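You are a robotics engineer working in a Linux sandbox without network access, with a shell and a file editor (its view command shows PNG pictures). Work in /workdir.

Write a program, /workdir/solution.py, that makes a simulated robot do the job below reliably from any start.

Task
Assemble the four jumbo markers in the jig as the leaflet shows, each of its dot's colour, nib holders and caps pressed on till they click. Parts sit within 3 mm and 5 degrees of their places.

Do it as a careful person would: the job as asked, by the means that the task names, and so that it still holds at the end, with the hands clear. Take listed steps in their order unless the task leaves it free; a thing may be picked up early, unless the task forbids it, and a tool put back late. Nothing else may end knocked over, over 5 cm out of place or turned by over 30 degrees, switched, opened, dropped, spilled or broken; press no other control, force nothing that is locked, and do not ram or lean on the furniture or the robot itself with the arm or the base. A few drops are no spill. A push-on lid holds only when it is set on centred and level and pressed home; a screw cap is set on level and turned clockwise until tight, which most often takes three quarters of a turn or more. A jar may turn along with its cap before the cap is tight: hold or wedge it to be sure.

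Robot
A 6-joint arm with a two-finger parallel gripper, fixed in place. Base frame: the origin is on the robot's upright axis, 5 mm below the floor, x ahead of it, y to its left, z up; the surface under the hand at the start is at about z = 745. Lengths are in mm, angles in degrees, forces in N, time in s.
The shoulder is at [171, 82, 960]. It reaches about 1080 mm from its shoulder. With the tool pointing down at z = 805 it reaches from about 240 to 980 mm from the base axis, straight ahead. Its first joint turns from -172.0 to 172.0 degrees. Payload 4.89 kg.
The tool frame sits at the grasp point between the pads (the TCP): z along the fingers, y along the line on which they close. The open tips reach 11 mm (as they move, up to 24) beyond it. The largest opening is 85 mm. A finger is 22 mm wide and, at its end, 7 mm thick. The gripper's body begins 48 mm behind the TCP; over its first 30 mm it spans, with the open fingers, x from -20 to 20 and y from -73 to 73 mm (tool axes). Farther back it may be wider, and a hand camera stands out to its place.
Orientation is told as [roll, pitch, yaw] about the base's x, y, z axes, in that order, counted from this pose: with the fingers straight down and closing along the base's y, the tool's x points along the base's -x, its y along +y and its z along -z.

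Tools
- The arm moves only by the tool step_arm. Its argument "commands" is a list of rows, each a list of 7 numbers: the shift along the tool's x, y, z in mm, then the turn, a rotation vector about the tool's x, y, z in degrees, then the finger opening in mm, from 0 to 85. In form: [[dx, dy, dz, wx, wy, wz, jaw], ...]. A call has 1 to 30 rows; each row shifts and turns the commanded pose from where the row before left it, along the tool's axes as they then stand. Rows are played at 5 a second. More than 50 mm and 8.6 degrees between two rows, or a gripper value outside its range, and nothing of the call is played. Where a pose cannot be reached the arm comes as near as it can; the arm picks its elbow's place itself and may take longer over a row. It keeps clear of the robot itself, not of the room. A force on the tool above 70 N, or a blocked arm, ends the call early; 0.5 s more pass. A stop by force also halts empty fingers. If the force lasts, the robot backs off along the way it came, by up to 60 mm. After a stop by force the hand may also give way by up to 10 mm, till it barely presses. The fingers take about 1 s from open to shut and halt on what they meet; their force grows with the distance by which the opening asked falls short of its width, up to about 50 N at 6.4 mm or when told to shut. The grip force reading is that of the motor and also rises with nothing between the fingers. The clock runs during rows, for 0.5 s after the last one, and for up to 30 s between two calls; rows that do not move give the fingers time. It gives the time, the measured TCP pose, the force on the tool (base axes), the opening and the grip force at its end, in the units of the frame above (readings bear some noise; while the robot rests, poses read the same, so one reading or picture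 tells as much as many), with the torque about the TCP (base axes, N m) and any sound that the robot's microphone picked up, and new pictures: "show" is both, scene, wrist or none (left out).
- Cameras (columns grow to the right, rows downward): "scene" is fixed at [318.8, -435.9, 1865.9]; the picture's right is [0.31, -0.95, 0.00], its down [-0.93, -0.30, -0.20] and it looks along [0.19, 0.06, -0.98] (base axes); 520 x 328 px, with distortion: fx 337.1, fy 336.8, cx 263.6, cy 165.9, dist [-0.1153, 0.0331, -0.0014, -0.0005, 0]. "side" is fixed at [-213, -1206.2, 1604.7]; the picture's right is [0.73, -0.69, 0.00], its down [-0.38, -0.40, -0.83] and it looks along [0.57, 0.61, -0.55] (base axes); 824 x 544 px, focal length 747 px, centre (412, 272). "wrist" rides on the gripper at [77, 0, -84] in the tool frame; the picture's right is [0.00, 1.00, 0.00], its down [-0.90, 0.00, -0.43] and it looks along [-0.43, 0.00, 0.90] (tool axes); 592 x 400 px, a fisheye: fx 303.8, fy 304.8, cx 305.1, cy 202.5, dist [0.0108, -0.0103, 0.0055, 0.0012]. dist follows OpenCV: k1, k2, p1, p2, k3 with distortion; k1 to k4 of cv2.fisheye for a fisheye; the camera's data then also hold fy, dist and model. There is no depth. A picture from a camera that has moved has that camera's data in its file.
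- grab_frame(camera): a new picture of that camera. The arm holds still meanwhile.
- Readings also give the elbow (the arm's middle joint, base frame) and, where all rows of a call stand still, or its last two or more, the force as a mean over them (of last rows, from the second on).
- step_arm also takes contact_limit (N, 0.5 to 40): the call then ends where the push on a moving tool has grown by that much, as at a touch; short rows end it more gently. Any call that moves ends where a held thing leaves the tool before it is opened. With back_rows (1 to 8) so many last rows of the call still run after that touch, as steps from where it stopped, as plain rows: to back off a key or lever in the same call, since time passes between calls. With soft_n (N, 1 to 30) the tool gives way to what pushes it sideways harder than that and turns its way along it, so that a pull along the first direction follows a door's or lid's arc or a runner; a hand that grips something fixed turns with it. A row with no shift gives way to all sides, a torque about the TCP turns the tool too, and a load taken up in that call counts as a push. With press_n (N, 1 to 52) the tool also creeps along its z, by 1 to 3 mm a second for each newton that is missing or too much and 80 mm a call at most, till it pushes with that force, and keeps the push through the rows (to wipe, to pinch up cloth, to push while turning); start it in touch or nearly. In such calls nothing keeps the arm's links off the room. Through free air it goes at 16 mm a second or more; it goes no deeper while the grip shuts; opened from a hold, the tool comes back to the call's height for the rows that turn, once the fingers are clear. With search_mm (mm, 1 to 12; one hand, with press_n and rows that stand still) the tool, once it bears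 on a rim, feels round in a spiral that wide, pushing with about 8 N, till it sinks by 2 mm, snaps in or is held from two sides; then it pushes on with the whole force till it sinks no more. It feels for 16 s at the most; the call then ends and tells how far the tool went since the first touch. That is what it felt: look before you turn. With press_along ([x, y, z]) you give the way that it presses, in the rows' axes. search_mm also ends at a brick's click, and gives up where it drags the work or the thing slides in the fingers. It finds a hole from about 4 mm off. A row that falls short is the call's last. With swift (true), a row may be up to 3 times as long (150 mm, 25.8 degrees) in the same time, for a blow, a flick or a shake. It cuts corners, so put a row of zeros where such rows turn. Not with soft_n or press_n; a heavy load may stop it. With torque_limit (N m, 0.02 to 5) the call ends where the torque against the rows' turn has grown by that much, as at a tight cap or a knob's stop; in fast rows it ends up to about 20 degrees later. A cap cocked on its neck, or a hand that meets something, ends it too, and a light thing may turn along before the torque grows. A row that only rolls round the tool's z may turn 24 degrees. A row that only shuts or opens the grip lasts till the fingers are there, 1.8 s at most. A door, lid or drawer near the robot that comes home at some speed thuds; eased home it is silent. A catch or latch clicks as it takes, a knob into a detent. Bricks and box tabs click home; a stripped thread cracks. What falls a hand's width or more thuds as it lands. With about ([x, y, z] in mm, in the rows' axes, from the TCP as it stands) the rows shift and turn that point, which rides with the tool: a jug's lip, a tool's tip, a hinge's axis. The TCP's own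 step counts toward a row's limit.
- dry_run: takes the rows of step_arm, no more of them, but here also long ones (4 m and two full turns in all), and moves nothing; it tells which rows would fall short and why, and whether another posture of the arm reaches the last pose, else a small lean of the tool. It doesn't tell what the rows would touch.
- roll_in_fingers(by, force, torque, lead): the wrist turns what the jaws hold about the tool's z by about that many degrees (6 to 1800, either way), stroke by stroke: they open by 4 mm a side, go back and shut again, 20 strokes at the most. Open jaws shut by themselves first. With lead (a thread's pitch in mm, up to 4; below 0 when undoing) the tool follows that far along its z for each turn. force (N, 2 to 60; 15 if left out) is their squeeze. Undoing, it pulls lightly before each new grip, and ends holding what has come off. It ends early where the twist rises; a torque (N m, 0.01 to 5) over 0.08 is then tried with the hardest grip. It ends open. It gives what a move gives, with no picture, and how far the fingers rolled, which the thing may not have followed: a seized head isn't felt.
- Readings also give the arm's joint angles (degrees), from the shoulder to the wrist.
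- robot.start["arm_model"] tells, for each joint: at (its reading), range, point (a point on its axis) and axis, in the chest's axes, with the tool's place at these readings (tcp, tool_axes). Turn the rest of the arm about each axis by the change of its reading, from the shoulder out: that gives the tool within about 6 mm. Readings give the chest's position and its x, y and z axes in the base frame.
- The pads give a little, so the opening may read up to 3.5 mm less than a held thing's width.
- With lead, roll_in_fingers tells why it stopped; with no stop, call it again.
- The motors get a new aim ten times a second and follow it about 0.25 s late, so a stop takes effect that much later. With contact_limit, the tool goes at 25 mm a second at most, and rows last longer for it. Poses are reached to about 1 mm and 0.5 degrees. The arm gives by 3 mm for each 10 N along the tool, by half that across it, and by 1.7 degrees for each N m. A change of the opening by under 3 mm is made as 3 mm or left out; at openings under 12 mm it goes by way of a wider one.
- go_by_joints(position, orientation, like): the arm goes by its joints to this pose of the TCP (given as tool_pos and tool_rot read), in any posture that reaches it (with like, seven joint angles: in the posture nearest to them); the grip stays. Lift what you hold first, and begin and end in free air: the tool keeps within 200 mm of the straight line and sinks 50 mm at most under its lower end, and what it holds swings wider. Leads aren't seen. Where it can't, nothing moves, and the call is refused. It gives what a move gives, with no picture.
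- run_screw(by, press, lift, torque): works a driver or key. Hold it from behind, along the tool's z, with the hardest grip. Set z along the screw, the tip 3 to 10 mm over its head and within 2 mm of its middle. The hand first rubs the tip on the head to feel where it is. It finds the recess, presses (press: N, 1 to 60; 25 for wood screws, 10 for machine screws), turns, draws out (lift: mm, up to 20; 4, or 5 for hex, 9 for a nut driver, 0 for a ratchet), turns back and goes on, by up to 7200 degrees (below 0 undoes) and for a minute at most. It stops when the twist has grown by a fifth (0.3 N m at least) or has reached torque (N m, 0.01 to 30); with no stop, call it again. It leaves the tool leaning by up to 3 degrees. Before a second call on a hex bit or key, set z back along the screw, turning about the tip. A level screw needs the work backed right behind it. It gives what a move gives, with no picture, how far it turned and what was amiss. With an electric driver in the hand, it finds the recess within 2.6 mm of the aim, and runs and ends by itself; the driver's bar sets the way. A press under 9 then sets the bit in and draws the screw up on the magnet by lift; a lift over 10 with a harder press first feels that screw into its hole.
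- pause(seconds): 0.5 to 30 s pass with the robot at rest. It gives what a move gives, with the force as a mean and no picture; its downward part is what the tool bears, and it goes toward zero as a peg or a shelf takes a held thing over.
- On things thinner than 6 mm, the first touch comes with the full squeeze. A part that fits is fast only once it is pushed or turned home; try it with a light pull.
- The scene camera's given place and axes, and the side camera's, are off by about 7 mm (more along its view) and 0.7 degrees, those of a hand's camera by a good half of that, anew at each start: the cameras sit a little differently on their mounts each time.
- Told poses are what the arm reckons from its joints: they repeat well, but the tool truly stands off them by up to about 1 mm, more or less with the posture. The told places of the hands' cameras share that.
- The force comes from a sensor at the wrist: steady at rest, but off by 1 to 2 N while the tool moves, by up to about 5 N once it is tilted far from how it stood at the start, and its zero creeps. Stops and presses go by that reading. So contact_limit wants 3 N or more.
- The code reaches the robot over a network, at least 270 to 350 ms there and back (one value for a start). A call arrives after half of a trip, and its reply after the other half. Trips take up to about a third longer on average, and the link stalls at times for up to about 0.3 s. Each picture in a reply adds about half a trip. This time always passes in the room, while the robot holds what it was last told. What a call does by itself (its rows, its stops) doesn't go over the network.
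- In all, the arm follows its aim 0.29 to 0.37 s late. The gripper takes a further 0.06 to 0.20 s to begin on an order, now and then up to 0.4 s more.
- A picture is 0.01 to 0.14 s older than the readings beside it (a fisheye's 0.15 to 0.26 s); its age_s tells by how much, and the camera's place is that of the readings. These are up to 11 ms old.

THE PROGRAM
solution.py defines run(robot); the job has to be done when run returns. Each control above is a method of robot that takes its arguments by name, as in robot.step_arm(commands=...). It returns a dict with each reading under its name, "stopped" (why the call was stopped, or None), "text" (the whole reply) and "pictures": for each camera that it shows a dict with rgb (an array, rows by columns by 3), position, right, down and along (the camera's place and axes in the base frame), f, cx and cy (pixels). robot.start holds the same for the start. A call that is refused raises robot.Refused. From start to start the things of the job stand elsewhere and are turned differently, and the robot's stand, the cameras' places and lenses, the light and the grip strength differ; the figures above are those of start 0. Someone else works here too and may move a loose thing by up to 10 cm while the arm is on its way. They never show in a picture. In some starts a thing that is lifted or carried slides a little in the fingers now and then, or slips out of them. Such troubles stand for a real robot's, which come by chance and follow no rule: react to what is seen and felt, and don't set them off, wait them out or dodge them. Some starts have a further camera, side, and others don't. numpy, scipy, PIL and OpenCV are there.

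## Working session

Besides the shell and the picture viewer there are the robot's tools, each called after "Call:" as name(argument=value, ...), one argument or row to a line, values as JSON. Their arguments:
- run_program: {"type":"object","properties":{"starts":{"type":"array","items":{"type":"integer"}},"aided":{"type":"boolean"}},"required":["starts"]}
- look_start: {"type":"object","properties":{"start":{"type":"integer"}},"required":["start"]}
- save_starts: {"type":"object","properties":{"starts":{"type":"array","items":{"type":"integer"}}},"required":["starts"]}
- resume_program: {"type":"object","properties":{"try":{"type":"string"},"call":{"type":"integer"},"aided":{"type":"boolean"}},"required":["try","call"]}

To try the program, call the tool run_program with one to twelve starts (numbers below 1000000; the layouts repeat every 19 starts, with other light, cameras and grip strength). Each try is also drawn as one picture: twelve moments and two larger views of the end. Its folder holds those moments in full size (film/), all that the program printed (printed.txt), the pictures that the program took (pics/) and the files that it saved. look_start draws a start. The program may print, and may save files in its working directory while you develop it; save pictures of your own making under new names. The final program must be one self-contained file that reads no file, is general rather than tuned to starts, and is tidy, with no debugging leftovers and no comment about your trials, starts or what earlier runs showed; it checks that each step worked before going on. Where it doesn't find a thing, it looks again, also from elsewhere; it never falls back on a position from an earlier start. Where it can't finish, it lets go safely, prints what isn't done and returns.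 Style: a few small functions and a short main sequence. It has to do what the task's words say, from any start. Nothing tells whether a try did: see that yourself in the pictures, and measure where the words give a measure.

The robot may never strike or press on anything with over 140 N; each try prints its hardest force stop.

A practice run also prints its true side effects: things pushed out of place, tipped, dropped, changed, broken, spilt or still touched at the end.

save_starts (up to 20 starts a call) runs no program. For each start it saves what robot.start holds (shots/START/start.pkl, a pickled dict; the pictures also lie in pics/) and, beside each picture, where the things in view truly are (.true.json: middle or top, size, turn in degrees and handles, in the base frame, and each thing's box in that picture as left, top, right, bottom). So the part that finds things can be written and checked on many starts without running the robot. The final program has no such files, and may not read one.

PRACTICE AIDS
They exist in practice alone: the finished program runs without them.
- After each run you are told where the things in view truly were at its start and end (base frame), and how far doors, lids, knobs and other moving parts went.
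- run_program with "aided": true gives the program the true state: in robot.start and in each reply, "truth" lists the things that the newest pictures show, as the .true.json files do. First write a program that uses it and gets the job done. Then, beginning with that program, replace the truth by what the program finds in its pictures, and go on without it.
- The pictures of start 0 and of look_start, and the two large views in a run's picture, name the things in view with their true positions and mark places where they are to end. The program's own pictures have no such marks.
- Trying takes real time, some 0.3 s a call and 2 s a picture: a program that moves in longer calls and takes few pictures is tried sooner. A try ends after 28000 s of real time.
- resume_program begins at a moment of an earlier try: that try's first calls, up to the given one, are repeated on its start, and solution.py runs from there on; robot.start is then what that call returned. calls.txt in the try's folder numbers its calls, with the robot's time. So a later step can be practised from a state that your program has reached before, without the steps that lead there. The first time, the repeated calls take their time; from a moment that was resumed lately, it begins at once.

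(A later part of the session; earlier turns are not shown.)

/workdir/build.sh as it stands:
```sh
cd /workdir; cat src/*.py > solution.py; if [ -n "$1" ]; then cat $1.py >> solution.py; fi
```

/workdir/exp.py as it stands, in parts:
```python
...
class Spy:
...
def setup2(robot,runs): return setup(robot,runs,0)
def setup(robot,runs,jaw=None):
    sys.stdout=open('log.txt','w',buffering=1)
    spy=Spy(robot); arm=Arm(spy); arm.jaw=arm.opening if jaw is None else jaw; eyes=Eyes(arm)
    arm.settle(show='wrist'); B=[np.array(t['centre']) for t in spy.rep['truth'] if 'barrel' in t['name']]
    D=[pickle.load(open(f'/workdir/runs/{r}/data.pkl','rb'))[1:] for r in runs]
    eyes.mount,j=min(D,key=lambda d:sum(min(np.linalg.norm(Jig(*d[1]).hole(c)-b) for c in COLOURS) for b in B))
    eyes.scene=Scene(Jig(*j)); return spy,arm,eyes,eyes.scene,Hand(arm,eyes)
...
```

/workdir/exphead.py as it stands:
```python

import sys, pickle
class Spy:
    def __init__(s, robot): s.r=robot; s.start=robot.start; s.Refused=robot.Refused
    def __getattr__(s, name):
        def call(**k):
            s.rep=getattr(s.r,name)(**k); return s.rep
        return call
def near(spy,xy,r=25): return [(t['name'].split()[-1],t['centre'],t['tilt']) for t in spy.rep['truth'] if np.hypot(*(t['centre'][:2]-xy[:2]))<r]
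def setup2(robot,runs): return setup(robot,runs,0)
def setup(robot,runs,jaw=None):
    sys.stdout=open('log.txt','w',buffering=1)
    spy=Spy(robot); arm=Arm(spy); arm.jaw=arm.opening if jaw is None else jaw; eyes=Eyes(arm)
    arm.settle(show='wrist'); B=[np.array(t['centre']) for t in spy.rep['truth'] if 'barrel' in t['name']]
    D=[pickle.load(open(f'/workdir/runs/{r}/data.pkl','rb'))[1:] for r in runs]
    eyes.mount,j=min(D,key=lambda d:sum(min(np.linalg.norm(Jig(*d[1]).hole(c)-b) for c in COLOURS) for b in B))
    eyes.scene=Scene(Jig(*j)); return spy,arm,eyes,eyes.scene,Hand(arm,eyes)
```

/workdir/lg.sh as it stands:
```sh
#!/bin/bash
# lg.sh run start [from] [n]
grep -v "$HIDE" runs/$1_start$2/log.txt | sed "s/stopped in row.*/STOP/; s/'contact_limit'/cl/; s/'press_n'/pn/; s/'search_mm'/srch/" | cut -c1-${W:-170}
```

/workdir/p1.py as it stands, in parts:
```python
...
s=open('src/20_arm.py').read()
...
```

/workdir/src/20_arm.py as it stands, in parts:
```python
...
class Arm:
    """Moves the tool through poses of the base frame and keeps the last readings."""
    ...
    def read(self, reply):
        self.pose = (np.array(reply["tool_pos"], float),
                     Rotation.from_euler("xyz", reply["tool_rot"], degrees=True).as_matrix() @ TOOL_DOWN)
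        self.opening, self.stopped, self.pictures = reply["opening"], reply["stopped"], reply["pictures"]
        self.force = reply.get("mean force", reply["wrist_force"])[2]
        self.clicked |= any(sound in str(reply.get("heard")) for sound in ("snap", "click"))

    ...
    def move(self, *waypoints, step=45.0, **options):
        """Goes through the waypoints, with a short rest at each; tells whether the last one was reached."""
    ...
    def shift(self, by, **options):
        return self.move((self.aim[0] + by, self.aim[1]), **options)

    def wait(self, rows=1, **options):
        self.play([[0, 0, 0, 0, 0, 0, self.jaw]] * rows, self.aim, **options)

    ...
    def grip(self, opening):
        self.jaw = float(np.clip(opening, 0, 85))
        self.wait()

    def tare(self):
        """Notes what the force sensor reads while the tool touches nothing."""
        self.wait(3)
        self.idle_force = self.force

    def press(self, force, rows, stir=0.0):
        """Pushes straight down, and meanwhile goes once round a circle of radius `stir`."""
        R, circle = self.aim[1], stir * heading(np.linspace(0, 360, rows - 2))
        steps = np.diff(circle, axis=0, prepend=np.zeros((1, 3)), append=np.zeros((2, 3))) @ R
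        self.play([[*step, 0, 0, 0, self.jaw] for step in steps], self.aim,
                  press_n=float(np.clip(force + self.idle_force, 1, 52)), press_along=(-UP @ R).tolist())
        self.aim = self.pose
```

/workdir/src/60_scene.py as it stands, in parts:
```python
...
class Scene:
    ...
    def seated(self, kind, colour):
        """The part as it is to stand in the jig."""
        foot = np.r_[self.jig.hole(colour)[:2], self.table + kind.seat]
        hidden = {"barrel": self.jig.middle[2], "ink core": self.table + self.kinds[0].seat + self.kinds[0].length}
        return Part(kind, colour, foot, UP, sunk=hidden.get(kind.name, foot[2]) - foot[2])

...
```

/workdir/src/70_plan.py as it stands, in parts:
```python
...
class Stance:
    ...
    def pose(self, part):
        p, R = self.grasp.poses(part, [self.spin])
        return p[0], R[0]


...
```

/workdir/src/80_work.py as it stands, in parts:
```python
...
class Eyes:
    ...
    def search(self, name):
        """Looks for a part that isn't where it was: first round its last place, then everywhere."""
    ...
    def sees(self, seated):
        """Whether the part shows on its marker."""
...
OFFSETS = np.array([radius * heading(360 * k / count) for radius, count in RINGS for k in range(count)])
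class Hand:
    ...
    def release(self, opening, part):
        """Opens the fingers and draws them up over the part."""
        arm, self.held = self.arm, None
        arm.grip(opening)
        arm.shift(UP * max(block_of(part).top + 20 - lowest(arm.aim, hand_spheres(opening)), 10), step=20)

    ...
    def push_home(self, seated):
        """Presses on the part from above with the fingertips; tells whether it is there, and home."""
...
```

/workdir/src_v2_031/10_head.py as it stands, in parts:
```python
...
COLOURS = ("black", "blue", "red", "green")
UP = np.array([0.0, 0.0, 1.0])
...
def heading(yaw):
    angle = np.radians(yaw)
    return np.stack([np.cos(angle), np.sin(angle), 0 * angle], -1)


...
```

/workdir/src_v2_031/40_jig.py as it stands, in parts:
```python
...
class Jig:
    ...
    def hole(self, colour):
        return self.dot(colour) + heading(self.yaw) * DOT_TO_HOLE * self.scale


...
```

View /workdir/v/a62.png

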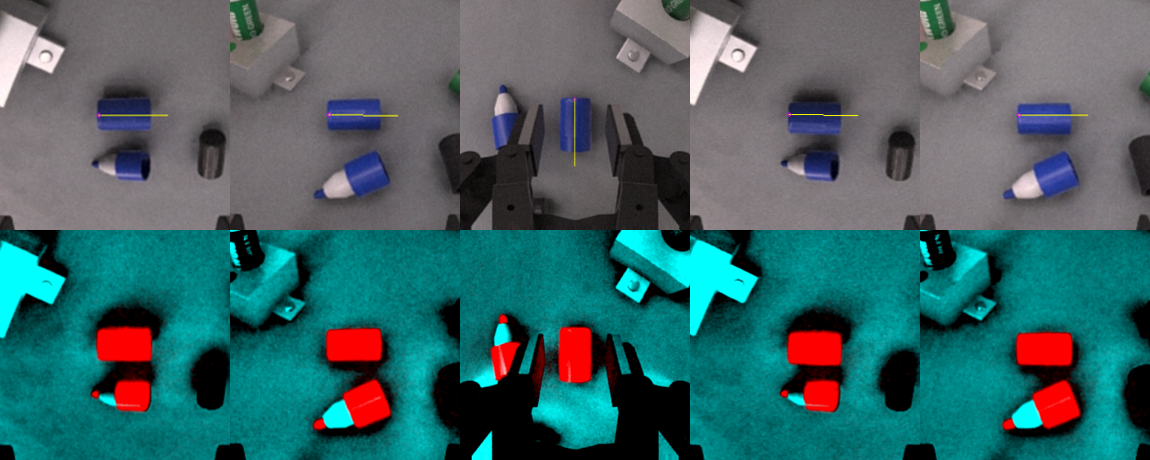

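View /workdir/v/a57.png

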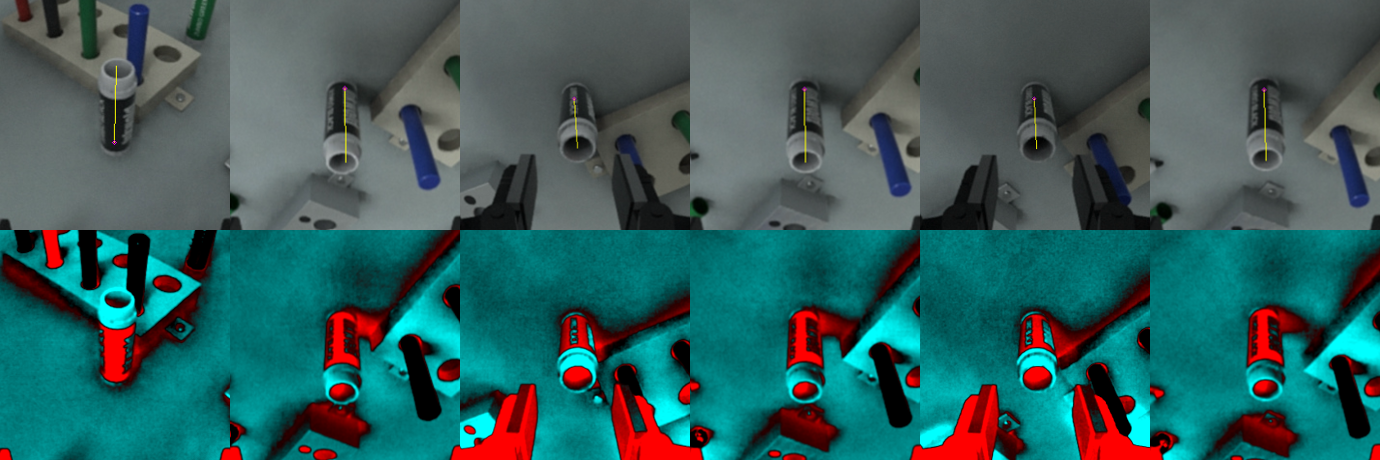

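```bash
cd /workdir && cat > expbody.py <<'EOF'
def run(robot):
    sys.stdout=open('log.txt','w',buffering=1)
    spy=Spy(robot); arm=Arm(spy); arm.jaw=0
    p=np.array([600.8,-246.1,813.4+31.7-5]); R=arm.pose[1]; arm.tare()
    def show():
        aim=arm.aim; arm.wait(show='wrist'); arm.aim=aim
        print('   true',[(np.array(t['centre'])-arm.pose[0]).round(1).tolist()+[t['tilt'],t['yaw']] for t in spy.rep['truth'] if np.hypot(*(t['centre'][:2]-p[:2]))<25], spy.rep['tool_rot'])
    show()
    for goal in p+OFFSETS[:12]:
        free = arm.move((np.r_[goal[:2], arm.aim[0][2]], R), (goal - 3 * UP, R), step=1.5, contact_limit=5)
        a=arm.pose[0]-p
        if not free: arm.press(9,11,2.5)
        print((goal-p)[:2].round(1),a.round(1),(arm.pose[0]-p).round(1),spy.rep['wrist_force'],spy.rep['wrist_torque'],end='')
        if free or arm.height<p[2]: break
        arm.shift(UP*6.25,step=4); show()
EOF
cat exphead.py expbody.py > exp.py; ./build.sh exp
```

```text
(no output)
```

Call:
resume_program(
  try="037_start57",
  call=119,
  aided=true,
)

```text
start 57: the program ran to its end; ended at 433 s after 50 calls; force stops 0; side effects: jumbo black barrel is still touched; picture: runs/038_start57/film.png
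truly, at the start (base frame, mm): marker barrel middle [547.0, -110.0, 788.0], turned -58.0 degrees; ink core middle [604.0, 16.0, 796.0], turned -94.0 degrees; marker barrel middle [745.0, 65.0, 788.0], turned -145.0 degrees; ink core middle [598.0, -90.0, 796.0], turned -94.0 degrees; marker barrel middle [734.0, -345.0, 788.0], turned -70.0 degrees; ink core middle [608.0, 68.0, 796.0], turned -94.0 degrees; marker barrel middle [722.0, -91.0, 788.0], turned 163.0 degrees; ink core middle [601.0, -37.0, 796.0], turned -94.0 degrees; nib holder middle [768.0, -710.0, 757.0], turned 48.0 degrees; jumbo cap middle [437.0, -457.0, 757.0], turned -101.0 degrees; nib holder middle [531.0, -418.0, 757.0], turned -115.0 degrees; jumbo cap middle [427.0, -592.0, 757.0], turned 20.0 degrees; nib holder middle [684.0, -600.0, 757.0], turned -121.0 degrees; jumbo cap middle [624.0, -788.0, 757.0], turned 158.0 degrees; nib holder middle [492.0, -318.0, 757.0], turned -107.0 degrees; jumbo cap middle [439.0, -339.0, 757.0], turned -3.0 degrees
truly, at the end (base frame, mm): marker barrel middle [598.0, -242.0, 828.0], turned -48.0 degrees; ink core middle [604.0, 16.0, 796.0], turned -94.0 degrees; marker barrel middle [745.0, 65.0, 788.0], turned -145.0 degrees; ink core middle [598.0, -90.0, 796.0], turned -94.0 degrees; marker barrel middle [734.0, -345.0, 788.0], turned -70.0 degrees; ink core middle [608.0, 68.0, 796.0], turned -94.0 degrees; marker barrel middle [722.0, -91.0, 788.0], turned 163.0 degrees; ink core middle [601.0, -37.0, 796.0], turned -94.0 degrees; nib holder middle [457.0, -234.0, 756.0], turned 155.0 degrees; jumbo cap middle [437.0, -457.0, 757.0], turned -101.0 degrees; nib holder middle [522.0, -419.0, 755.0], turned 178.0 degrees; jumbo cap middle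 [427.0, -592.0, 757.0], turned 20.0 degrees; nib holder middle [684.0, -600.0, 757.0], turned -121.0 degrees; jumbo cap middle [624.0, -788.0, 757.0], turned 158.0 degrees; nib holder middle [492.0, -318.0, 757.0], turned -107.0 degrees; jumbo cap middle [439.0, -339.0, 757.0], turned -3.0 degrees
```

```bash
cd /workdir && cat runs/038*/log.txt
```

```text
   true [[-0.4, -0.9, -20.2, 2, -48.0]] [-0.1, 0.0, -19.9]
[0. 0.] [0.2 0.7 4.9] [ 2.1 -0.4  4.1] [2.1, -1.2, 8.9] [-0.1, -0.24, 0.01]   true [[-1.1, -0.5, -19.7, 6, -48.0]] [-0.2, 0.0, -19.9]
[1.8 0. ] [-0.2  1.   5.1] [ 1.5 -0.3  4.5] [2.6, -2.1, 8.2] [-0.05, -0.22, 0.05]   true [[-1.0, -1.0, -19.8, 7, -48.0]] [0.0, 0.2, -19.9]
[0.9 1.6] [-0.8  2.8  5.3] [0.5 1.3 4.9] [0.5, -1.8, 8.9] [-0.03, -0.24, 0.02]   true [[-0.5, -1.1, -20.0, 7, -48.0]] [0.2, 0.2, -20.0]
[-0.9  1.6] [-1.9  3.   5.2] [-1.3  2.4  4.8] [1.1, -0.8, 9.4] [-0.11, -0.18, 0.0]   true [[-0.9, -0.2, -20.0, 7, -48.0]] [-0.2, 0.1, -20.0]
[-1.8  0. ] [-2.8  0.9  4.9] [-1.1  0.   4.8] [0.8, -1.5, 8.7] [-0.1, -0.26, -0.01]   true [[-0.5, -0.5, -19.5, 7, -48.0]] [0.0, 0.0, -20.0]
[-0.9 -1.6] [-1.9 -0.3  4.8] [-0.8 -1.7  4.5] [0.9, 0.4, 9.5] [-0.05, -0.24, 0.04]   true [[-0.4, -0.8, -19.2, 9, -48.0]] [0.1, 0.6, -19.9]
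[ 0.9 -1.6] [-0.4 -0.3  4.3] [ 0.8 -0.9  4.2] [0.7, 1.0, 9.1] [-0.1, -0.15, 0.05]   true [[-0.4, -0.5, -20.1, 10, -49.0]] [0.0, 0.2, -20.2]
[3.4 0. ] [2.8 0.1 4. ] [ 4.  -1.1  3. ] [2.4, -1.5, 9.2] [-0.21, -0.16, 0.05]   true [[-0.7, -0.5, -19.4, 9, -48.0]] [0.1, 0.1, -19.7]
[2.9 1.7] [1.2 3.  4.6] [2.1 1.5 4.4] [0.1, -2.2, 9.2] [-0.09, -0.05, 0.01]   true [[-1.2, -0.4, -19.6, 10, -48.0]] [0.2, 0.6, -20.2]
[1.7 2.9] [0.4 4.6 5. ] [1.5 2.9 4.5] [0.7, -2.1, 8.3] [-0.12, -0.2, 0.03]   true [[-0.6, -0.4, -19.9, 11, -48.0]] [0.1, 0.4, -19.7]
[0.  3.4] [-0.8  4.7  5.2] [0.3 3.5 4.7] [-0.4, -1.0, 9.9] [-0.03, -0.06, 0.0]   true [[-0.4, -0.5, -19.8, 10, -47.0]] [0.0, 0.2, -19.7]
[-1.7  2.9] [-2.9  4.2  5.1] [-1.7  3.5  4.7] [-0.1, -0.1, 7.3] [-0.07, -0.06, 0.02]   true [[-0.5, -0.3, -18.9, 10, -48.0]] [-0.3, 0.4, -20.1]
```

```bash
cd /workdir
sed -i 's/arm.press(9,11,2.5)/arm.press(3,11,2.5)/; s/step=1.5, contact_limit=5/step=1.0, contact_limit=3/; s/UP\*6.25/UP*4/' expbody.py; cat exphead.py expbody.py > exp.py; ./build.sh exp; for d in runs/037*; do grep -A2 "insert .* barrel" $d/log.txt | grep -c "11 {'press"; done | tr '\n' ' '
```

```text
4 2 4 1 0 1 0 1 1 2 3 4 
```

Call:
resume_program(
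  try="037_start57",
  call=119,
  aided=true,
)

```text
start 57: the program ran to its end; ended at 345 s after 7 calls; force stops 0; side effects: jumbo black barrel is still touched; picture: runs/039_start57/film.png
truly, at the start (base frame, mm): marker barrel middle [547.0, -110.0, 788.0], turned -58.0 degrees; ink core middle [604.0, 16.0, 796.0], turned -94.0 degrees; marker barrel middle [745.0, 65.0, 788.0], turned -145.0 degrees; ink core middle [598.0, -90.0, 796.0], turned -94.0 degrees; marker barrel middle [734.0, -345.0, 788.0], turned -70.0 degrees; ink core middle [608.0, 68.0, 796.0], turned -94.0 degrees; marker barrel middle [722.0, -91.0, 788.0], turned 163.0 degrees; ink core middle [601.0, -37.0, 796.0], turned -94.0 degrees; nib holder middle [768.0, -710.0, 757.0], turned 48.0 degrees; jumbo cap middle [437.0, -457.0, 757.0], turned -101.0 degrees; nib holder middle [531.0, -418.0, 757.0], turned -115.0 degrees; jumbo cap middle [427.0, -592.0, 757.0], turned 20.0 degrees; nib holder middle [684.0, -600.0, 757.0], turned -121.0 degrees; jumbo cap middle [624.0, -788.0, 757.0], turned 158.0 degrees; nib holder middle [492.0, -318.0, 757.0], turned -107.0 degrees; jumbo cap middle [439.0, -339.0, 757.0], turned -3.0 degrees
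truly, at the end (base frame, mm): marker barrel middle [601.0, -246.0, 817.0], turned -48.0 degrees; ink core middle [604.0, 16.0, 796.0], turned -94.0 degrees; marker barrel middle [745.0, 65.0, 788.0], turned -145.0 degrees; ink core middle [598.0, -90.0, 796.0], turned -94.0 degrees; marker barrel middle [734.0, -345.0, 788.0], turned -70.0 degrees; ink core middle [608.0, 68.0, 796.0], turned -94.0 degrees; marker barrel middle [722.0, -91.0, 788.0], turned 163.0 degrees; ink core middle [601.0, -37.0, 796.0], turned -94.0 degrees; nib holder middle [457.0, -234.0, 756.0], turned 155.0 degrees; jumbo cap middle [437.0, -457.0, 757.0], turned -101.0 degrees; nib holder middle [522.0, -419.0, 755.0], turned 178.0 degrees; jumbo cap middle [427.0, -592.0, 757.0], turned 20.0 degrees; nib holder middle [684.0, -600.0, 757.0], turned -121.0 degrees; jumbo cap middle [624.0, -788.0, 757.0], turned 158.0 degrees; nib holder middle [492.0, -318.0, 757.0], turned -107.0 degrees; jumbo cap middle [439.0, -339.0, 757.0], turned -3.0 degrees
```

```bash
cd /workdir && cat runs/039*/log.txt
```

```text
   true [[-0.4, -0.9, -20.2, 2, -48.0]] [-0.1, 0.0, -19.9]
[0. 0.] [0.3 0.7 4.9] [0.9 0.2 2.4] [2.1, -0.7, 2.3] [-0.17, -0.21, 0.03]   true [[-1.1, -0.5, -19.9, 1, -48.0]] [-0.2, 0.2, -19.9]
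[1.8 0. ] [ 1.1  0.2 -2.9] [ 1.1  0.2 -2.9] [-0.3, 0.3, 1.1] [-0.06, -0.01, 0.04]
```

```bash
cd /workdir && cat > expbody.py <<'EOF'
def run(robot):
    spy,arm,eyes,sc,hand=setup2(robot,['027_start15','031_start56','037_start57'][RUN:RUN+1])
    p,R=arm.pose; core=arm.opening<18
    col=min(COLOURS,key=lambda c:np.linalg.norm((sc.jig.hole(c)-p)[:2])); p=np.r_[sc.jig.hole(col)[:2],p[2]]
    rim=p-14*UP; arm.tare()
    def true():
        aim=arm.aim; arm.wait(show='wrist'); arm.aim=aim
        return [t['tilt'] for t in spy.rep['truth'] if np.hypot(*(t['centre'][:2]-p[:2]))<25][-1]
    for force,stir,r in ((3,2.5,2.2),(3,2.5,3.5)):
      print(force,stir,r,end=': ')
      for off in heading(np.arange(0,360,45))*r:
        arm.move((rim+off+4*UP,R)); free=arm.move((rim+off-7*UP,R),step=1.0,contact_limit=3); h=arm.height; q=arm.pose[0]-p
        if not free: arm.press(force,11,stir)
        h2=arm.height
        if not free and h2<h-1: arm.press(7,6)
        print('free' if free else '(%.1f,%.1f) %.1f>%.1f>%.1f'%(q[0],q[1],h-rim[2],h2-rim[2],arm.height-rim[2]),end=' ')
        arm.shift(UP*(rim[2]+5-arm.height),step=6); print('t%d'%true(),end='; ')
      print()
RUN=2
EOF
cat exphead.py expbody.py > exp.py; ./build.sh exp
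```

```text
(no output)
```

Call:
resume_program(
  try="037_start57",
  call=119,
  aided=true,
)

```text
start 57: the program ran to its end; ended at 479 s after 82 calls; force stops 0; side effects: jumbo black barrel is still touched; picture: runs/040_start57/film.png
truly, at the start (base frame, mm): marker barrel middle [547.0, -110.0, 788.0], turned -58.0 degrees; ink core middle [604.0, 16.0, 796.0], turned -94.0 degrees; marker barrel middle [745.0, 65.0, 788.0], turned -145.0 degrees; ink core middle [598.0, -90.0, 796.0], turned -94.0 degrees; marker barrel middle [734.0, -345.0, 788.0], turned -70.0 degrees; ink core middle [608.0, 68.0, 796.0], turned -94.0 degrees; marker barrel middle [722.0, -91.0, 788.0], turned 163.0 degrees; ink core middle [601.0, -37.0, 796.0], turned -94.0 degrees; nib holder middle [768.0, -710.0, 757.0], turned 48.0 degrees; jumbo cap middle [437.0, -457.0, 757.0], turned -101.0 degrees; nib holder middle [531.0, -418.0, 757.0], turned -115.0 degrees; jumbo cap middle [427.0, -592.0, 757.0], turned 20.0 degrees; nib holder middle [684.0, -600.0, 757.0], turned -121.0 degrees; jumbo cap middle [624.0, -788.0, 757.0], turned 158.0 degrees; nib holder middle [492.0, -318.0, 757.0], turned -107.0 degrees; jumbo cap middle [439.0, -339.0, 757.0], turned -3.0 degrees
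truly, at the end (base frame, mm): marker barrel middle [602.0, -249.0, 828.0], turned -48.0 degrees; ink core middle [604.0, 16.0, 796.0], turned -94.0 degrees; marker barrel middle [745.0, 65.0, 788.0], turned -145.0 degrees; ink core middle [598.0, -90.0, 796.0], turned -94.0 degrees; marker barrel middle [734.0, -345.0, 788.0], turned -70.0 degrees; ink core middle [608.0, 68.0, 796.0], turned -94.0 degrees; marker barrel middle [722.0, -91.0, 788.0], turned 163.0 degrees; ink core middle [601.0, -37.0, 796.0], turned -94.0 degrees; nib holder middle [457.0, -234.0, 756.0], turned 155.0 degrees; jumbo cap middle [437.0, -457.0, 757.0], turned -101.0 degrees; nib holder middle [522.0, -419.0, 755.0], turned 178.0 degrees; jumbo cap middle [427.0, -592.0, 757.0], turned 20.0 degrees; nib holder middle [684.0, -600.0, 757.0], turned -121.0 degrees; jumbo cap middle [624.0, -788.0, 757.0], turned 158.0 degrees; nib holder middle [492.0, -318.0, 757.0], turned -107.0 degrees; jumbo cap middle [439.0, -339.0, 757.0], turned -3.0 degrees
```

```bash
cd /workdir && cat runs/040*/log.txt; sed -i 's/^RUN=2/RUN=0/' solution.py
```

```text
3 2.5 2.2: (2.1,-0.2) -0.8>-2.3>-8.4 t1; (0.9,2.0) 1.2>0.3>0.3 t1; (-0.9,2.6) 1.2>1.3>1.3 t2; (-1.8,1.4) 1.1>1.1>1.1 t2; (-3.7,0.7) 1.0>0.8>0.8 t3; (-2.1,-1.2) 0.9>0.9>0.9 t3; (-0.4,-2.1) 0.9>0.3>0.3 t2; (1.5,-1.4) -0.2>-0.2>-0.2 t2; 
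3 2.5 3.5: free t1; (1.7,2.8) 1.4>0.5>0.5 t1; (-0.1,3.8) 1.3>1.3>1.3 t2; (-2.9,2.6) 1.1>1.1>1.1 t2; (-4.2,0.2) 0.9>1.0>1.0 t2; (-3.4,-2.4) 1.1>1.2>1.2 t2; (-0.7,-3.7) 1.3>1.2>1.2 t2; (1.8,-2.5) 0.0>0.1>0.1 t3; 
```

Call:
resume_program(
  try="027_start15",
  call=223,
  aided=true,
)

```text
start 15: the program ran to its end; ended at 700 s after 84 calls; force stops 0; side effects: jumbo red core is still touched; picture: runs/041_start15/film.png
truly, at the start (base frame, mm): marker barrel middle [502.0, -148.0, 792.0], turned 35.0 degrees; ink core middle [569.0, 77.0, 800.0], turned -88.0 degrees; marker barrel middle [604.0, -111.0, 779.0], turned 60.0 degrees; ink core middle [572.0, -29.0, 800.0], turned -88.0 degrees; marker barrel middle [682.0, -190.0, 792.0], turned 73.0 degrees; ink core middle [567.0, 130.0, 800.0], turned -88.0 degrees; marker barrel middle [604.0, 192.0, 792.0], turned 107.0 degrees; ink core middle [570.0, 24.0, 800.0], turned -88.0 degrees; nib holder middle [438.0, -376.0, 762.0], turned 152.0 degrees; jumbo cap middle [676.0, -401.0, 761.0], turned 63.0 degrees; nib holder middle [617.0, -612.0, 762.0], turned 175.0 degrees; jumbo cap middle [761.0, -477.0, 761.0], turned 165.0 degrees; nib holder middle [616.0, -704.0, 762.0], turned 83.0 degrees; jumbo cap middle [737.0, -364.0, 761.0], turned -163.0 degrees; nib holder middle [530.0, -279.0, 762.0], turned 132.0 degrees; jumbo cap middle [486.0, -460.0, 761.0], turned 132.0 degrees
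truly, at the end (base frame, mm): marker barrel middle [591.0, -184.0, 798.0], turned -16.0 degrees; ink core middle [590.0, -184.0, 805.0], turned -124.0 degrees; marker barrel middle [592.0, -237.0, 798.0], turned 165.0 degrees; ink core middle [592.0, -238.0, 805.0], turned -107.0 degrees; marker barrel middle [594.0, -290.0, 798.0], turned 44.0 degrees; ink core middle [595.0, -293.0, 890.0], turned -130.0 degrees; marker barrel middle [595.0, -344.0, 798.0], turned 57.0 degrees; ink core middle [595.0, -344.0, 805.0], turned -118.0 degrees; nib holder middle [438.0, -376.0, 762.0], turned 152.0 degrees; jumbo cap middle [676.0, -401.0, 761.0], turned 63.0 degrees; nib holder middle [617.0, -612.0, 762.0], turned 175.0 degrees; jumbo cap middle [761.0, -477.0, 761.0], turned 165.0 degrees; nib holder middle [616.0, -704.0, 762.0], turned 83.0 degrees; jumbo cap middle [737.0, -364.0, 761.0], turned -163.0 degrees; nib holder middle [460.0, -259.0, 762.0], turned -119.0 degrees; jumbo cap middle [486.0, -460.0, 761.0], turned 132.0 degrees
```

```bash
cd /workdir && cat runs/041*/log.txt
```

```text
3 2.5 2.2: (1.8,0.2) 1.5>-4.4>-19.5 t1; free t1; (0.6,2.0) 1.4>-2.2>-17.9 t2; (-1.1,1.6) 1.3>1.2>1.2 t2; (-2.2,0.2) 1.1>1.1>1.1 t2; (-1.1,-1.8) 1.4>-9.1>-25.1 t2; free t1; free t1; 
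3 2.5 3.5: (3.7,0.4) 1.6>-2.5>-18.2 t2; (1.9,2.8) 1.5>1.3>1.3 t4; (0.5,4.3) 1.3>1.4>1.4 t4; (-2.6,2.7) 1.3>1.3>1.3 t4; (-3.1,0.5) 1.3>1.3>1.3 t5; (-2.4,-2.4) 1.1>1.1>1.1 t5; (0.6,-3.6) 1.4>1.2>1.2 t5; (2.5,-2.6) 0.8>-10.7>-25.9 t3; 
```

```bash
cd /workdir; head -1 runs/037_start58/log.txt; W=150 HIDE='hover|hollow|held|inspect' ./lg.sh 037 58 | sed -n '/FIT .* cap/,$p' | grep -A22 -E "FIT .* cap" | awk '/FIT/{n++} {print}' | grep -B3 -A16 -E "insert .* cap \[ *3[5-9][0-9]\.[0-9]* +5[0-3]" | head -48
```

```text
#45 t92 jig [391.9 502.6 773.7] yaw 45.4 scale 1.034 table 735.5 ('green', 'red', 'blue', 'black') mount [ 3.4  3.6  3.  -0.3 -0.1  0. ] 
   hover 3 m0.88 moved 0.8 
    #412 t1034 1 {cl: 8} pos [629.5, 343.9, 764.1] F [0.7, 0.8, -0.4] op 36.9   
   held 23.6
  #417 insert blue cap [379.1 525.9 865.5]
    #418 t1051 18 {cl: 5} pos [379.4, 526.7, 883.0] F [1.3, 2.0, 0.2] op 23.6   
    #419 t1054 11 {cl: 5} pos [379.8, 526.7, 870.2] F [1.0, 1.8, 0.3] op 23.6   
    #420 t1056 6 {pn: 11.87} pos [379.8, 526.6, 865.0] F [1.1, 2.1, 12.4] op 23.6   
    #421 t1058 5 {pn: 1.87} pos [379.9, 526.6, 865.7] F [1.1, 2.6, 2.1] op 23.6   
    #422 t1060 1 {} pos [379.7, 526.6, 864.5] F [1.2, 2.4, -0.7] op 37.2  snap 
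   #425 sees blue cap m0.82 off [-1.5 -2.5  1.7] 
#425 t1064 FIT red cap
   hollow red cap [0.04 1.   0.  ] 0.06
   hollow red cap [-0.04 -1.   -0.  ] 0.96
  #430 inspect red cap m0.98 at [445.7 332.6 746.9] ax [-0.04 -1.   -0.  ]  2 
  #430 take red cap slant 66 w 22.7 open 36.7 cost 5
   hover 1 m0.95 moved 1.8 
   hover 3 m0.92 moved 1.6 
    #434 t1095 1 {cl: 8} pos [445.7, 326.9, 764.0] F [0.6, 0.8, -0.4] op 36.9   
   held 23.6
  #438 insert red cap [417.4 488.2 865.5]
```

```bash
cd /workdir && ls runs/037_start58; cat > s5.py <<'EOF'
import re,sys,glob
# where the snaps happen
for d in sorted(glob.glob(f'runs/{sys.argv[1]}_start*')):
    o=[];ref=None
    for l in open(d+'/log.txt'):
        if ' insert ' in l and ('cap' in l or 'nib' in l): ref=float(l.split('[')[1].split()[-1].strip(']')); o.append('\n   '*(len(sys.argv)>2)+l.split()[2][:3]+l.split()[3][0].upper()+':')
        elif 'PUSH' in l: ref=float(l.split()[-1]); o.append('P')
        elif 'snap' in l or 'click' in l:
            z=float(re.search(r'pos \[.*?, .*?, (.*?)\]',l)[1]); m=re.search(r"press_n': ([\d.]+)",l); F=re.search(r'F \[.*?, .*?, (.*?)\]',l)[1]
            o.append('%s@%.1f(%s)'%('%.0f'%float(m[1]) if m else 'cl' if 'contact' in l else 'OPEN',z-ref,F))
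    print(d[9:],' '.join(o))
EOF
python3 s5.py 037; python3 s5.py 031 | grep -o "[a-zA-Z]*: OPEN[^ ]*"; python3 s5.py 030 | grep -o "[a-zA-Z]*: OPEN[^ ]*"
```

```text
calls.txt
data.pkl
film
film.png
log.txt
pics
printed.txt
solution.pyTraceback (most recent call last):
  File "/workdir/s5.py", line 6, in <module>
    if ' insert ' in l and ('cap' in l or 'nib' in l): ref=float(l.split('[')[1].split()[-1].strip(']')); o.append('\n   '*(len(sys.argv)>2)+l.split()[2][:3]+l.split()[3][0].upper()+':')
                                                           ~~~~~^^^^^^^^^^^^^^^^^^^^^^^^^^^^^^^^^^^^^^^^
ValueError: could not convert string to float: ''
Traceback (most recent call last):
  File "/workdir/s5.py", line 6, in <module>
    if ' insert ' in l and ('cap' in l or 'nib' in l): ref=float(l.split('[')[1].split()[-1].strip(']')); o.append('\n   '*(len(sys.argv)>2)+l.split()[2][:3]+l.split()[3][0].upper()+':')
                                                           ~~~~~^^^^^^^^^^^^^^^^^^^^^^^^^^^^^^^^^^^^^^^^
ValueError: could not convert string to float: ''
Traceback (most recent call last):
  File "/workdir/s5.py", line 6, in <module>
    if ' insert ' in l and ('cap' in l or 'nib' in l): ref=float(l.split('[')[1].split()[-1].strip(']')); o.append('\n   '*(len(sys.argv)>2)+l.split()[2][:3]+l.split()[3][0].upper()+':')
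                                                           ~~~~~^^^^^^^^^^^^^^^^^^^^^^^^^^^^^^^^^^^^^^^^
ValueError: could not convert string to float: ''
```

```bash
cd /workdir && sed -i "s/float(l.split('\[')\[1\].split()\[-1\].strip('\]'))/float(l.split('[')[1].replace(']','').split()[-1])/" s5.py; python3 s5.py 037 | sed 's/([-0-9.]*)//g'; for r in 031 030 027; do python3 s5.py $r | grep -o "[a-zA-Z]*: [P ]*OPEN[^ ]*"; done
```

```text
start57 greN: P 21@-2.1 blaN: P 22@-2.0 bluN: P 21@-2.0 redN: P 22@-2.6 greC: P 38@-1.5 bluC: OPEN@-0.4 blaC: 14@-0.6 redC: P 21@-1.6
start58 blaN: P 36@-3.2 redN: P 52@-3.1 bluN: P 36@-3.1 greN: P 36@-3.0 blaC: P 21@-2.3 bluC: OPEN@-1.0 redC: P 21@-2.3 greC: P 36@-2.6
start59 blaN: P 52@-2.9 redN: P 52@-3.7 bluN: P 37@-2.9 greN: P 21@-2.8 bluC: P 37@-2.3 blaC: P 21@-1.8 greC: P 37@-2.3 redC: P 37@-2.0
start60 redN: P 21@-2.6 greN: P 20@-2.4 blaN: P 21@-2.3 bluN: P 21@-2.4 bluC: P 20@-1.8 blaC: 13@-1.3 redC: 13@-1.1 greC: P 20@-1.7
start61 bluN: P 20@-1.7 blaN: P greN: P 36@-1.9 redN: P 36@-1.0 blaN: P 36@-2.1 blaC: 13@-0.9 redC: 12@-1.1 greC: 12@-1.1 bluC: P 20@-1.2
start62 greN: P 37@-2.5 redN: P 21@-2.0 blaN: P 37@-3.2 bluN: bluN: bluN: bluN: redC: 11@-1.4 greC: P 37@-1.5 blaC: P 21@-1.0
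start63 bluN: P 20@-2.0 greN: P 21@-2.0 redN: P 20@-2.0 blaN: P 20@-2.0 bluC: OPEN@-0.2 greC: 11@-1.9 redC: 11@-1.7 blaC: P 20@-1.1
start64 blaN: P 21@-1.8 greN: P 21@-1.8 bluN: P 21@-1.9 redN: P 21@-1.8 redC: 13@-0.1 bluC: 13@-0.9 greC: P 20@-1.5 blaC: P 21@-1.5
start65 greN: P 36@-0.9 redN: P 20@-0.6 bluN: P 37@-0.9 blaN: P 20@-0.2 bluC: P 52@-0.1 redC: P 52@0.0 greC: P 52@0.1 blaC: P 51@0.3
start66 greN: P 37@-2.5 blaN: P 37@-4.1 redN: P 21@-2.8 bluN: P 21@-2.6 bluC: 12@-1.4 redC: 12@-1.7 greC: 13@-1.6 blaC: 13@-0.9
start67 blaN: P 37@-2.6 greN: P 36@-3.0 bluN: P 36@-2.8 redN: P 20@-2.6 greC: 11@-1.9 redC: P 20@-1.7 blaC: 11@-1.9 bluC: 12@-1.0
start68 blaN: P 52@-3.3 redN: P 52@-3.2 bluN: P 52@-3.2 greN: P 37@-3.0 bluC: 11@-0.5 blaC: 11@-0.7 redC: 12@-2.5 greC: 11@-0.8
bluC: OPEN@-0.6(-0.4)
blaN: P OPEN@-3.9(56.6)
bluC: OPEN@-0.3(-1.8)
```

```bash
cd /workdir && cat > expbody.py <<'EOF'
def run(robot):
    spy,arm,eyes,sc,hand=setup2(robot,['037_start58'])
    s=sc.seated(sc.kinds[3],'blue')
    for k in sc.kinds[:3]:
        for c in COLOURS: sc.built[f'{c} {k.name}']=sc.seated(k,c)
    sc.built[s.name]=s; sc.built['black cap']=sc.seated(sc.kinds[3],'black')
    def true(tag):
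        h=spy.rep.get('heard'); aim=arm.aim; arm.wait(show='wrist'); arm.aim=aim
        print(tag,h,arm.height,spy.rep['wrist_force'],[(t['name'][-4:],t['centre'],t['tilt'],t['foot_top_z']) for t in spy.rep['truth'] if np.hypot(*(t['centre'][:2]-s.foot[:2]))<25 and 'core' not in t['name']])
    true('start')
    arm.press(12,6); true('12')
    arm.press(2,5); true('2')
    arm.grip(37); print(spy.rep['text']); true('open')
    hand.release(37,s); eyes.sees(s); true('seen')
    arm.clicked=False
    print(hand.push_home(s),arm.clicked); eyes.sees(s); true('pushed')
EOF
cat exphead.py expbody.py > exp.py; ./build.sh exp
```

```text
(no output)
```

Call:
resume_program(
  try="037_start58",
  call=419,
  aided=true,
)

```text
start 58: the program ran to its end; ended at 1121 s after 36 calls; force stops 0; side effects: none; picture: runs/042_start58/film.png
truly, at the start (base frame, mm): marker barrel middle [177.0, 641.0, 778.0], turned -144.0 degrees; ink core middle [157.0, 750.0, 786.0], turned -45.0 degrees; marker barrel middle [457.0, 689.0, 778.0], turned 53.0 degrees; ink core middle [232.0, 675.0, 786.0], turned -45.0 degrees; marker barrel middle [52.0, 895.0, 778.0], turned -46.0 degrees; ink core middle [119.0, 788.0, 786.0], turned -45.0 degrees; marker barrel middle [365.0, 690.0, 778.0], turned 145.0 degrees; ink core middle [194.0, 713.0, 786.0], turned -45.0 degrees; nib holder middle [524.0, 428.0, 748.0], turned -155.0 degrees; jumbo cap middle [601.0, 226.0, 747.0], turned 11.0 degrees; nib holder middle [560.0, 560.0, 748.0], turned -105.0 degrees; jumbo cap middle [633.0, 347.0, 747.0], turned -133.0 degrees; nib holder middle [470.0, 610.0, 748.0], turned -136.0 degrees; jumbo cap middle [446.0, 331.0, 747.0], turned -92.0 degrees; nib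 holder middle [598.0, 396.0, 748.0], turned -144.0 degrees; jumbo cap middle [790.0, 429.0, 747.0], turned -25.0 degrees
truly, at the end (base frame, mm): marker barrel middle [352.0, 576.0, 784.0], turned -128.0 degrees; ink core middle [352.0, 577.0, 791.0], turned -89.0 degrees; marker barrel middle [390.0, 539.0, 784.0], turned 41.0 degrees; ink core middle [390.0, 539.0, 791.0], turned -60.0 degrees; marker barrel middle [428.0, 501.0, 784.0], turned -26.0 degrees; ink core middle [428.0, 502.0, 791.0], turned -81.0 degrees; marker barrel middle [466.0, 463.0, 784.0], turned 121.0 degrees; ink core middle [467.0, 463.0, 791.0], turned -62.0 degrees; nib holder middle [352.0, 576.0, 843.0], turned -108.0 degrees; jumbo cap middle [352.0, 576.0, 859.0], turned -121.0 degrees; nib holder middle [390.0, 539.0, 843.0], turned -129.0 degrees; jumbo cap middle [390.0, 539.0, 859.0], turned -130.0 degrees; nib holder middle [428.0, 501.0, 843.0], turned -114.0 degrees; jumbo cap middle [446.0, 331.0, 747.0], turned -92.0 degrees; nib holder middle [466.0, 463.0, 843.0], turned -152.0 degrees; jumbo cap middle [790.0, 429.0, 747.0], turned -25.0 degrees
```

```bash
cd /workdir && cat runs/042*/log.txt | cut -c1-400; grep -h -B4 -A1 "{} pos.*snap" runs/037_start57/log.txt runs/037_start63/log.txt runs/03[01]*/log.txt | cut -c1-120
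```

```text
start None 870.4 [1.1, 1.7, 0.3] [('rrel', [390.0, 539.0, 784.0], 0, [741.0, 827.0]), ('lder', [390.0, 539.0, 843.0], 0, [817.0, 869.0]), (' cap', [391.0, 540.0, 865.0], 1, [846.0, 885.0])]
12 snap 864.1 [1.2, 1.3, 10.7] [('rrel', [390.0, 539.0, 784.0], 0, [741.0, 827.0]), ('lder', [391.0, 539.0, 843.0], 0, [817.0, 869.0]), (' cap', [391.0, 539.0, 859.0], 0, [840.0, 878.0])]
2 None 864.6 [1.4, 1.8, 0.6] [('rrel', [390.0, 539.0, 784.0], 1, [741.0, 827.0]), ('lder', [391.0, 539.0, 843.0], 1, [817.0, 869.0]), (' cap', [391.0, 540.0, 859.0], 1, [840.0, 879.0])]
clock: 1064.9
tool_pos: [380.1, 526.9, 863.6]
tool_rot: [0.0, -65.7, 49.8]
wrist_force: [1.0, 1.8, 0.2]
mean force: [1.14, 1.86, 0.3]
wrist_torque: [-0.08, 0.09, -0.06]
opening: 37.2
gripper_force: 0.2
joint angles: [44.1, 44.7, 0.0, 129.9, 240.2, 84.8, -2.4]
elbow: [270.0, 213.2, 1262.0]
joints allow a turn about the tool's z of: [170.0, -170.0]
chest position: [0.2, 0.0, 960.1]
chest axes: [[1.0, 0.0, 0.0], [0.0, 1.0, 0.0], [0.0, 0.0, 1.0]]
open None 863.6 [1.1, 1.9, 0.3] [('rrel', [390.0, 538.0, 784.0], 0, [741.0, 827.0]), ('lder', [390.0, 538.0, 843.0], 0, [817.0, 869.0]), (' cap', [390.0, 538.0, 859.0], 0, [840.0, 878.0])]
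seen None 991.9 [0.9, 1.4, -1.1] [('rrel', [390.0, 538.0, 784.0], 0, [741.0, 827.0]), ('lder', [390.0, 538.0, 843.0], 0, [817.0, 869.0]), (' cap', [390.0, 538.0, 859.0], 0, [840.0, 878.0])]
True False
pushed None 990.9 [1.6, 1.9, -1.0] [('rrel', [390.0, 539.0, 784.0], 0, [741.0, 827.0]), ('lder', [390.0, 539.0, 843.0], 0, [817.0, 869.0]), (' cap', [390.0, 539.0, 859.0], 0, [840.0, 878.0])]
    #701 t1792 18 {'contact_limit': 5} pos [581.5, -292.9, 897.7] F [-0.8, 0.9, 2.1] op 23.2   
    #702 t1796 11 {'contact_limit': 5} pos [581.8, -293.6, 885.0] F [-1.2, 0.8, 1.8] op 23.2   
    #703 t1798 6 {'press_n': 13.879999999999999} pos [581.5, -293.2, 881.8] F [-0.7, 1.3, 13.9] op 23.2   
    #704 t1800 5 {'press_n': 3.88} pos [581.7, -292.9, 882.3] F [-1.3, 0.9, 4.2] op 23.2   
    #705 t1802 1 {} pos [581.6, -292.8, 881.6] F [-1.5, 1.5, 1.2] op 37.2  snap 
   #708 sees blue cap m0.81 off [-4.8 -1.   2.4] 
--
    #336 t835 19 {'contact_limit': 5} pos [740.8, -240.4, 890.6] F [-0.7, -0.5, -0.6] op 24.9   
    #337 t838 11 {'contact_limit': 5} pos [741.0, -241.1, 877.1] F [-0.5, -0.5, -0.8] op 24.9   
    #338 t840 6 {'press_n': 11.08} pos [741.1, -241.1, 875.0] F [-0.7, -0.8, 10.9] op 24.9   
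    #339 t842 5 {'press_n': 1.08} pos [741.2, -241.2, 875.5] F [-0.4, -0.7, 1.7] op 24.9   
    #340 t844 1 {} pos [741.1, -241.2, 874.5] F [-0.5, -0.8, -0.5] op 37.2  snap 
   #343 sees blue cap m0.80 off [-4.8  3.   4.1] 
--
    #382 t932 17 {'contact_limit': 5} pos [567.4, -289.9, 888.0] F [1.2, -1.0, -0.3] op 22.8   
    #383 t935 11 {'contact_limit': 5} pos [567.4, -290.5, 874.8] F [1.2, -1.7, -0.6] op 22.8   
    #384 t937 6 {'press_n': 11.18} pos [567.6, -291.0, 868.9] F [1.2, -1.1, 11.0] op 22.8   
    #385 t939 5 {'press_n': 1.1800000000000002} pos [567.3, -290.5, 869.4] F [1.2, -1.0, 2.4] op 22.8   
    #386 t941 1 {} pos [567.2, -290.1, 869.4] F [0.9, -1.0, -0.4] op 36.7  snap 
   #389 sees blue cap m0.79 off [-3.2 -1.4  1.1] err [ 0.4 -0.5 -0.4] tilt 0 dyaw 171
```

```bash
cd /workdir && python3 - <<'EOF'
s=open('expbody.py').read()
s=s.replace("setup2(robot,['037_start58'])","setup(robot,['037_start58'],37)").replace("""    arm.press(12,6); true('12')
    arm.press(2,5); true('2')
    arm.grip(37); print(spy.rep['text']); true('open')
""","")
open('expbody.py','w').write(s)
EOF
cat exphead.py expbody.py > exp.py; ./build.sh exp
```

```text
(no output)
```

Call:
resume_program(
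  try="037_start58",
  call=422,
  aided=true,
)

```text
start 58: the program ran to its end; ended at 1117 s after 30 calls; force stops 0; side effects: none; picture: runs/043_start58/film.png
truly, at the start (base frame, mm): marker barrel middle [177.0, 641.0, 778.0], turned -144.0 degrees; ink core middle [157.0, 750.0, 786.0], turned -45.0 degrees; marker barrel middle [457.0, 689.0, 778.0], turned 53.0 degrees; ink core middle [232.0, 675.0, 786.0], turned -45.0 degrees; marker barrel middle [52.0, 895.0, 778.0], turned -46.0 degrees; ink core middle [119.0, 788.0, 786.0], turned -45.0 degrees; marker barrel middle [365.0, 690.0, 778.0], turned 145.0 degrees; ink core middle [194.0, 713.0, 786.0], turned -45.0 degrees; nib holder middle [524.0, 428.0, 748.0], turned -155.0 degrees; jumbo cap middle [601.0, 226.0, 747.0], turned 11.0 degrees; nib holder middle [560.0, 560.0, 748.0], turned -105.0 degrees; jumbo cap middle [633.0, 347.0, 747.0], turned -133.0 degrees; nib holder middle [470.0, 610.0, 748.0], turned -136.0 degrees; jumbo cap middle [446.0, 331.0, 747.0], turned -92.0 degrees; nib holder middle [598.0, 396.0, 748.0], turned -144.0 degrees; jumbo cap middle [790.0, 429.0, 747.0], turned -25.0 degrees
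truly, at the end (base frame, mm): marker barrel middle [352.0, 576.0, 784.0], turned -128.0 degrees; marker barrel middle [390.0, 539.0, 784.0], turned 41.0 degrees; marker barrel middle [428.0, 501.0, 784.0], turned -26.0 degrees; marker barrel middle [466.0, 463.0, 784.0], turned 121.0 degrees; nib holder middle [352.0, 576.0, 843.0], turned -108.0 degrees; jumbo cap middle [352.0, 576.0, 859.0], turned -121.0 degrees; nib holder middle [390.0, 539.0, 843.0], turned -128.0 degrees; jumbo cap middle [390.0, 539.0, 861.0], turned -130.0 degrees; nib holder middle [428.0, 501.0, 843.0], turned -114.0 degrees; jumbo cap middle [446.0, 331.0, 747.0], turned -92.0 degrees; nib holder middle [466.0, 463.0, 843.0], turned -152.0 degrees; jumbo cap middle [790.0, 429.0, 747.0], turned -25.0 degrees; leaflet middle [647.0, 709.0, 868.0], turned -47.0 degrees
```

```bash
cd /workdir && cat runs/043*/log.txt | cut -c1-300; W=130 HIDE='hover|hollow' ./lg.sh 037 61 | sed -n '/FIT black nib/,/SEARCH/p' | head -42
```

```text
start None 864.6 [1.3, 2.5, -0.6] [('rrel', [390.0, 539.0, 784.0], 0, [741.0, 827.0]), ('lder', [390.0, 539.0, 843.0], 0, [817.0, 869.0]), (' cap', [390.0, 539.0, 861.0], 0, [842.0, 880.0])]
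seen None 992.9 [1.2, 1.8, -0.6] [('rrel', [390.0, 539.0, 784.0], 0, [741.0, 827.0]), ('lder', [390.0, 539.0, 843.0], 0, [817.0, 869.0]), (' cap', [390.0, 539.0, 861.0], 0, [842.0, 880.0])]
True False
pushed None 991.3 [0.5, 1.6, -1.2] [('rrel', [390.0, 539.0, 784.0], 0, [741.0, 827.0]), ('lder', [390.0, 539.0, 843.0], 0, [817.0, 869.0]), (' cap', [390.0, 539.0, 861.0], 0, [842.0, 880.0])]
#232 t596 FIT black nib holder
  #236 inspect black nib holder m0.68 at [ 590.6 -528.1  745.7] ax [-0.04  1.    0.  ]  2 
  #236 take black nib holder slant 66 w 23.3 open 37.3 cost 7
   hover 1 m0.71 moved 0.3 
   hover 3 m0.68 moved 0.3 
    #241 t624 1 {cl: 8} pos [591.4, -533.5, 762.4] F [0.7, 0.0, -0.5] op 37.5   
   held 24.0
  #245 insert black nib holder [ 557.7 -247.9  833.3]
    #246 t640 21 {cl: 5} pos [558.5, -247.8, 841.9] F [-1.5, -0.5, 1.8] op 24.0 STOP
    #247 t643 6 {pn: 15.36} pos [557.8, -247.8, 838.9] F [-1.4, -0.6, 12.7] op 24.0   
    #248 t645 6 {pn: 12.36} pos [557.7, -247.7, 838.8] F [-1.6, -0.3, 13.1] op 24.0   
    #249 t647 5 {pn: 2.36} pos [558.3, -247.6, 839.7] F [-1.4, -0.9, 4.0] op 24.0   
  #251 PUSH black nib holder 861.6
    #254 t659 2 {cl: 5} pos [574.5, -254.0, 856.3] F [1.0, -0.5, 0.1] op 18.4   
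   pushed False
the black nib holder isn't home
  #256 RECOVER 40.5
#258 t665 FIT red nib holder
  #258 SEARCH black nib holder
#338 t885 FIT black nib holder
  #342 inspect black nib holder m0.72 at [ 747.1 -365.2  745.1] ax [ 0.94  0.08 -0.33]  2 
  #342 take black nib holder slant 105 w 23.3 open 37.3 cost 2
   hover 1 m0.53 moved 0.2 
   hover 3 m0.66 moved 0.1 
    #346 t907 1 {cl: 8} pos [734.6, -366.9, 767.2] F [1.2, 0.5, -0.1] op 37.5   
   held 23.5
  #348 lay black nib holder [ 429. -262.  746.]
    #350 t916 1 {cl: 5} pos [422.8, -262.8, 763.2] F [0.6, 0.1, 0.7] op 23.5 STOP
  #356 inspect black nib holder m0.72 at [ 443.7 -250.6  745.1] ax [ 0.93  0.19 -0.33]  2 
  #356 take black nib holder slant 66 w 23.3 open 37.3 cost 16
   hover 1 m0.79 moved 0.3 
   hover 3 m0.74 moved 0.1 
    #360 t941 1 {cl: 8} pos [437.9, -248.8, 764.1] F [2.1, 1.2, -0.2] op 37.3   
   held 23.5
  #364 insert black nib holder [ 557.7 -247.9  827.8]
    #365 t958 21 {cl: 5} pos [557.4, -247.4, 835.1] F [-0.2, 0.0, 1.6] op 23.5 STOP
    #366 t960 6 {pn: 15.25} pos [557.7, -247.5, 832.3] F [-0.4, -0.4, 12.9] op 23.5   
    #367 t962 6 {pn: 12.25} pos [557.6, -247.5, 832.3] F [-0.6, -0.3, 12.8] op 23.5   
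    #368 t964 5 {pn: 2.25} pos [557.9, -247.9, 832.5] F [0.1, -0.3, 2.7] op 23.5   
  #370 PUSH black nib holder 861.6
    #373 t976 2 {cl: 5} pos [574.5, -253.8, 866.3] F [1.3, 0.0, 1.1] op 18.9 STOP
    #374 t978 8 {pn: 20.02} pos [574.9, -254.4, 864.3] F [0.4, 1.5, 19.9] op 19.7   
```

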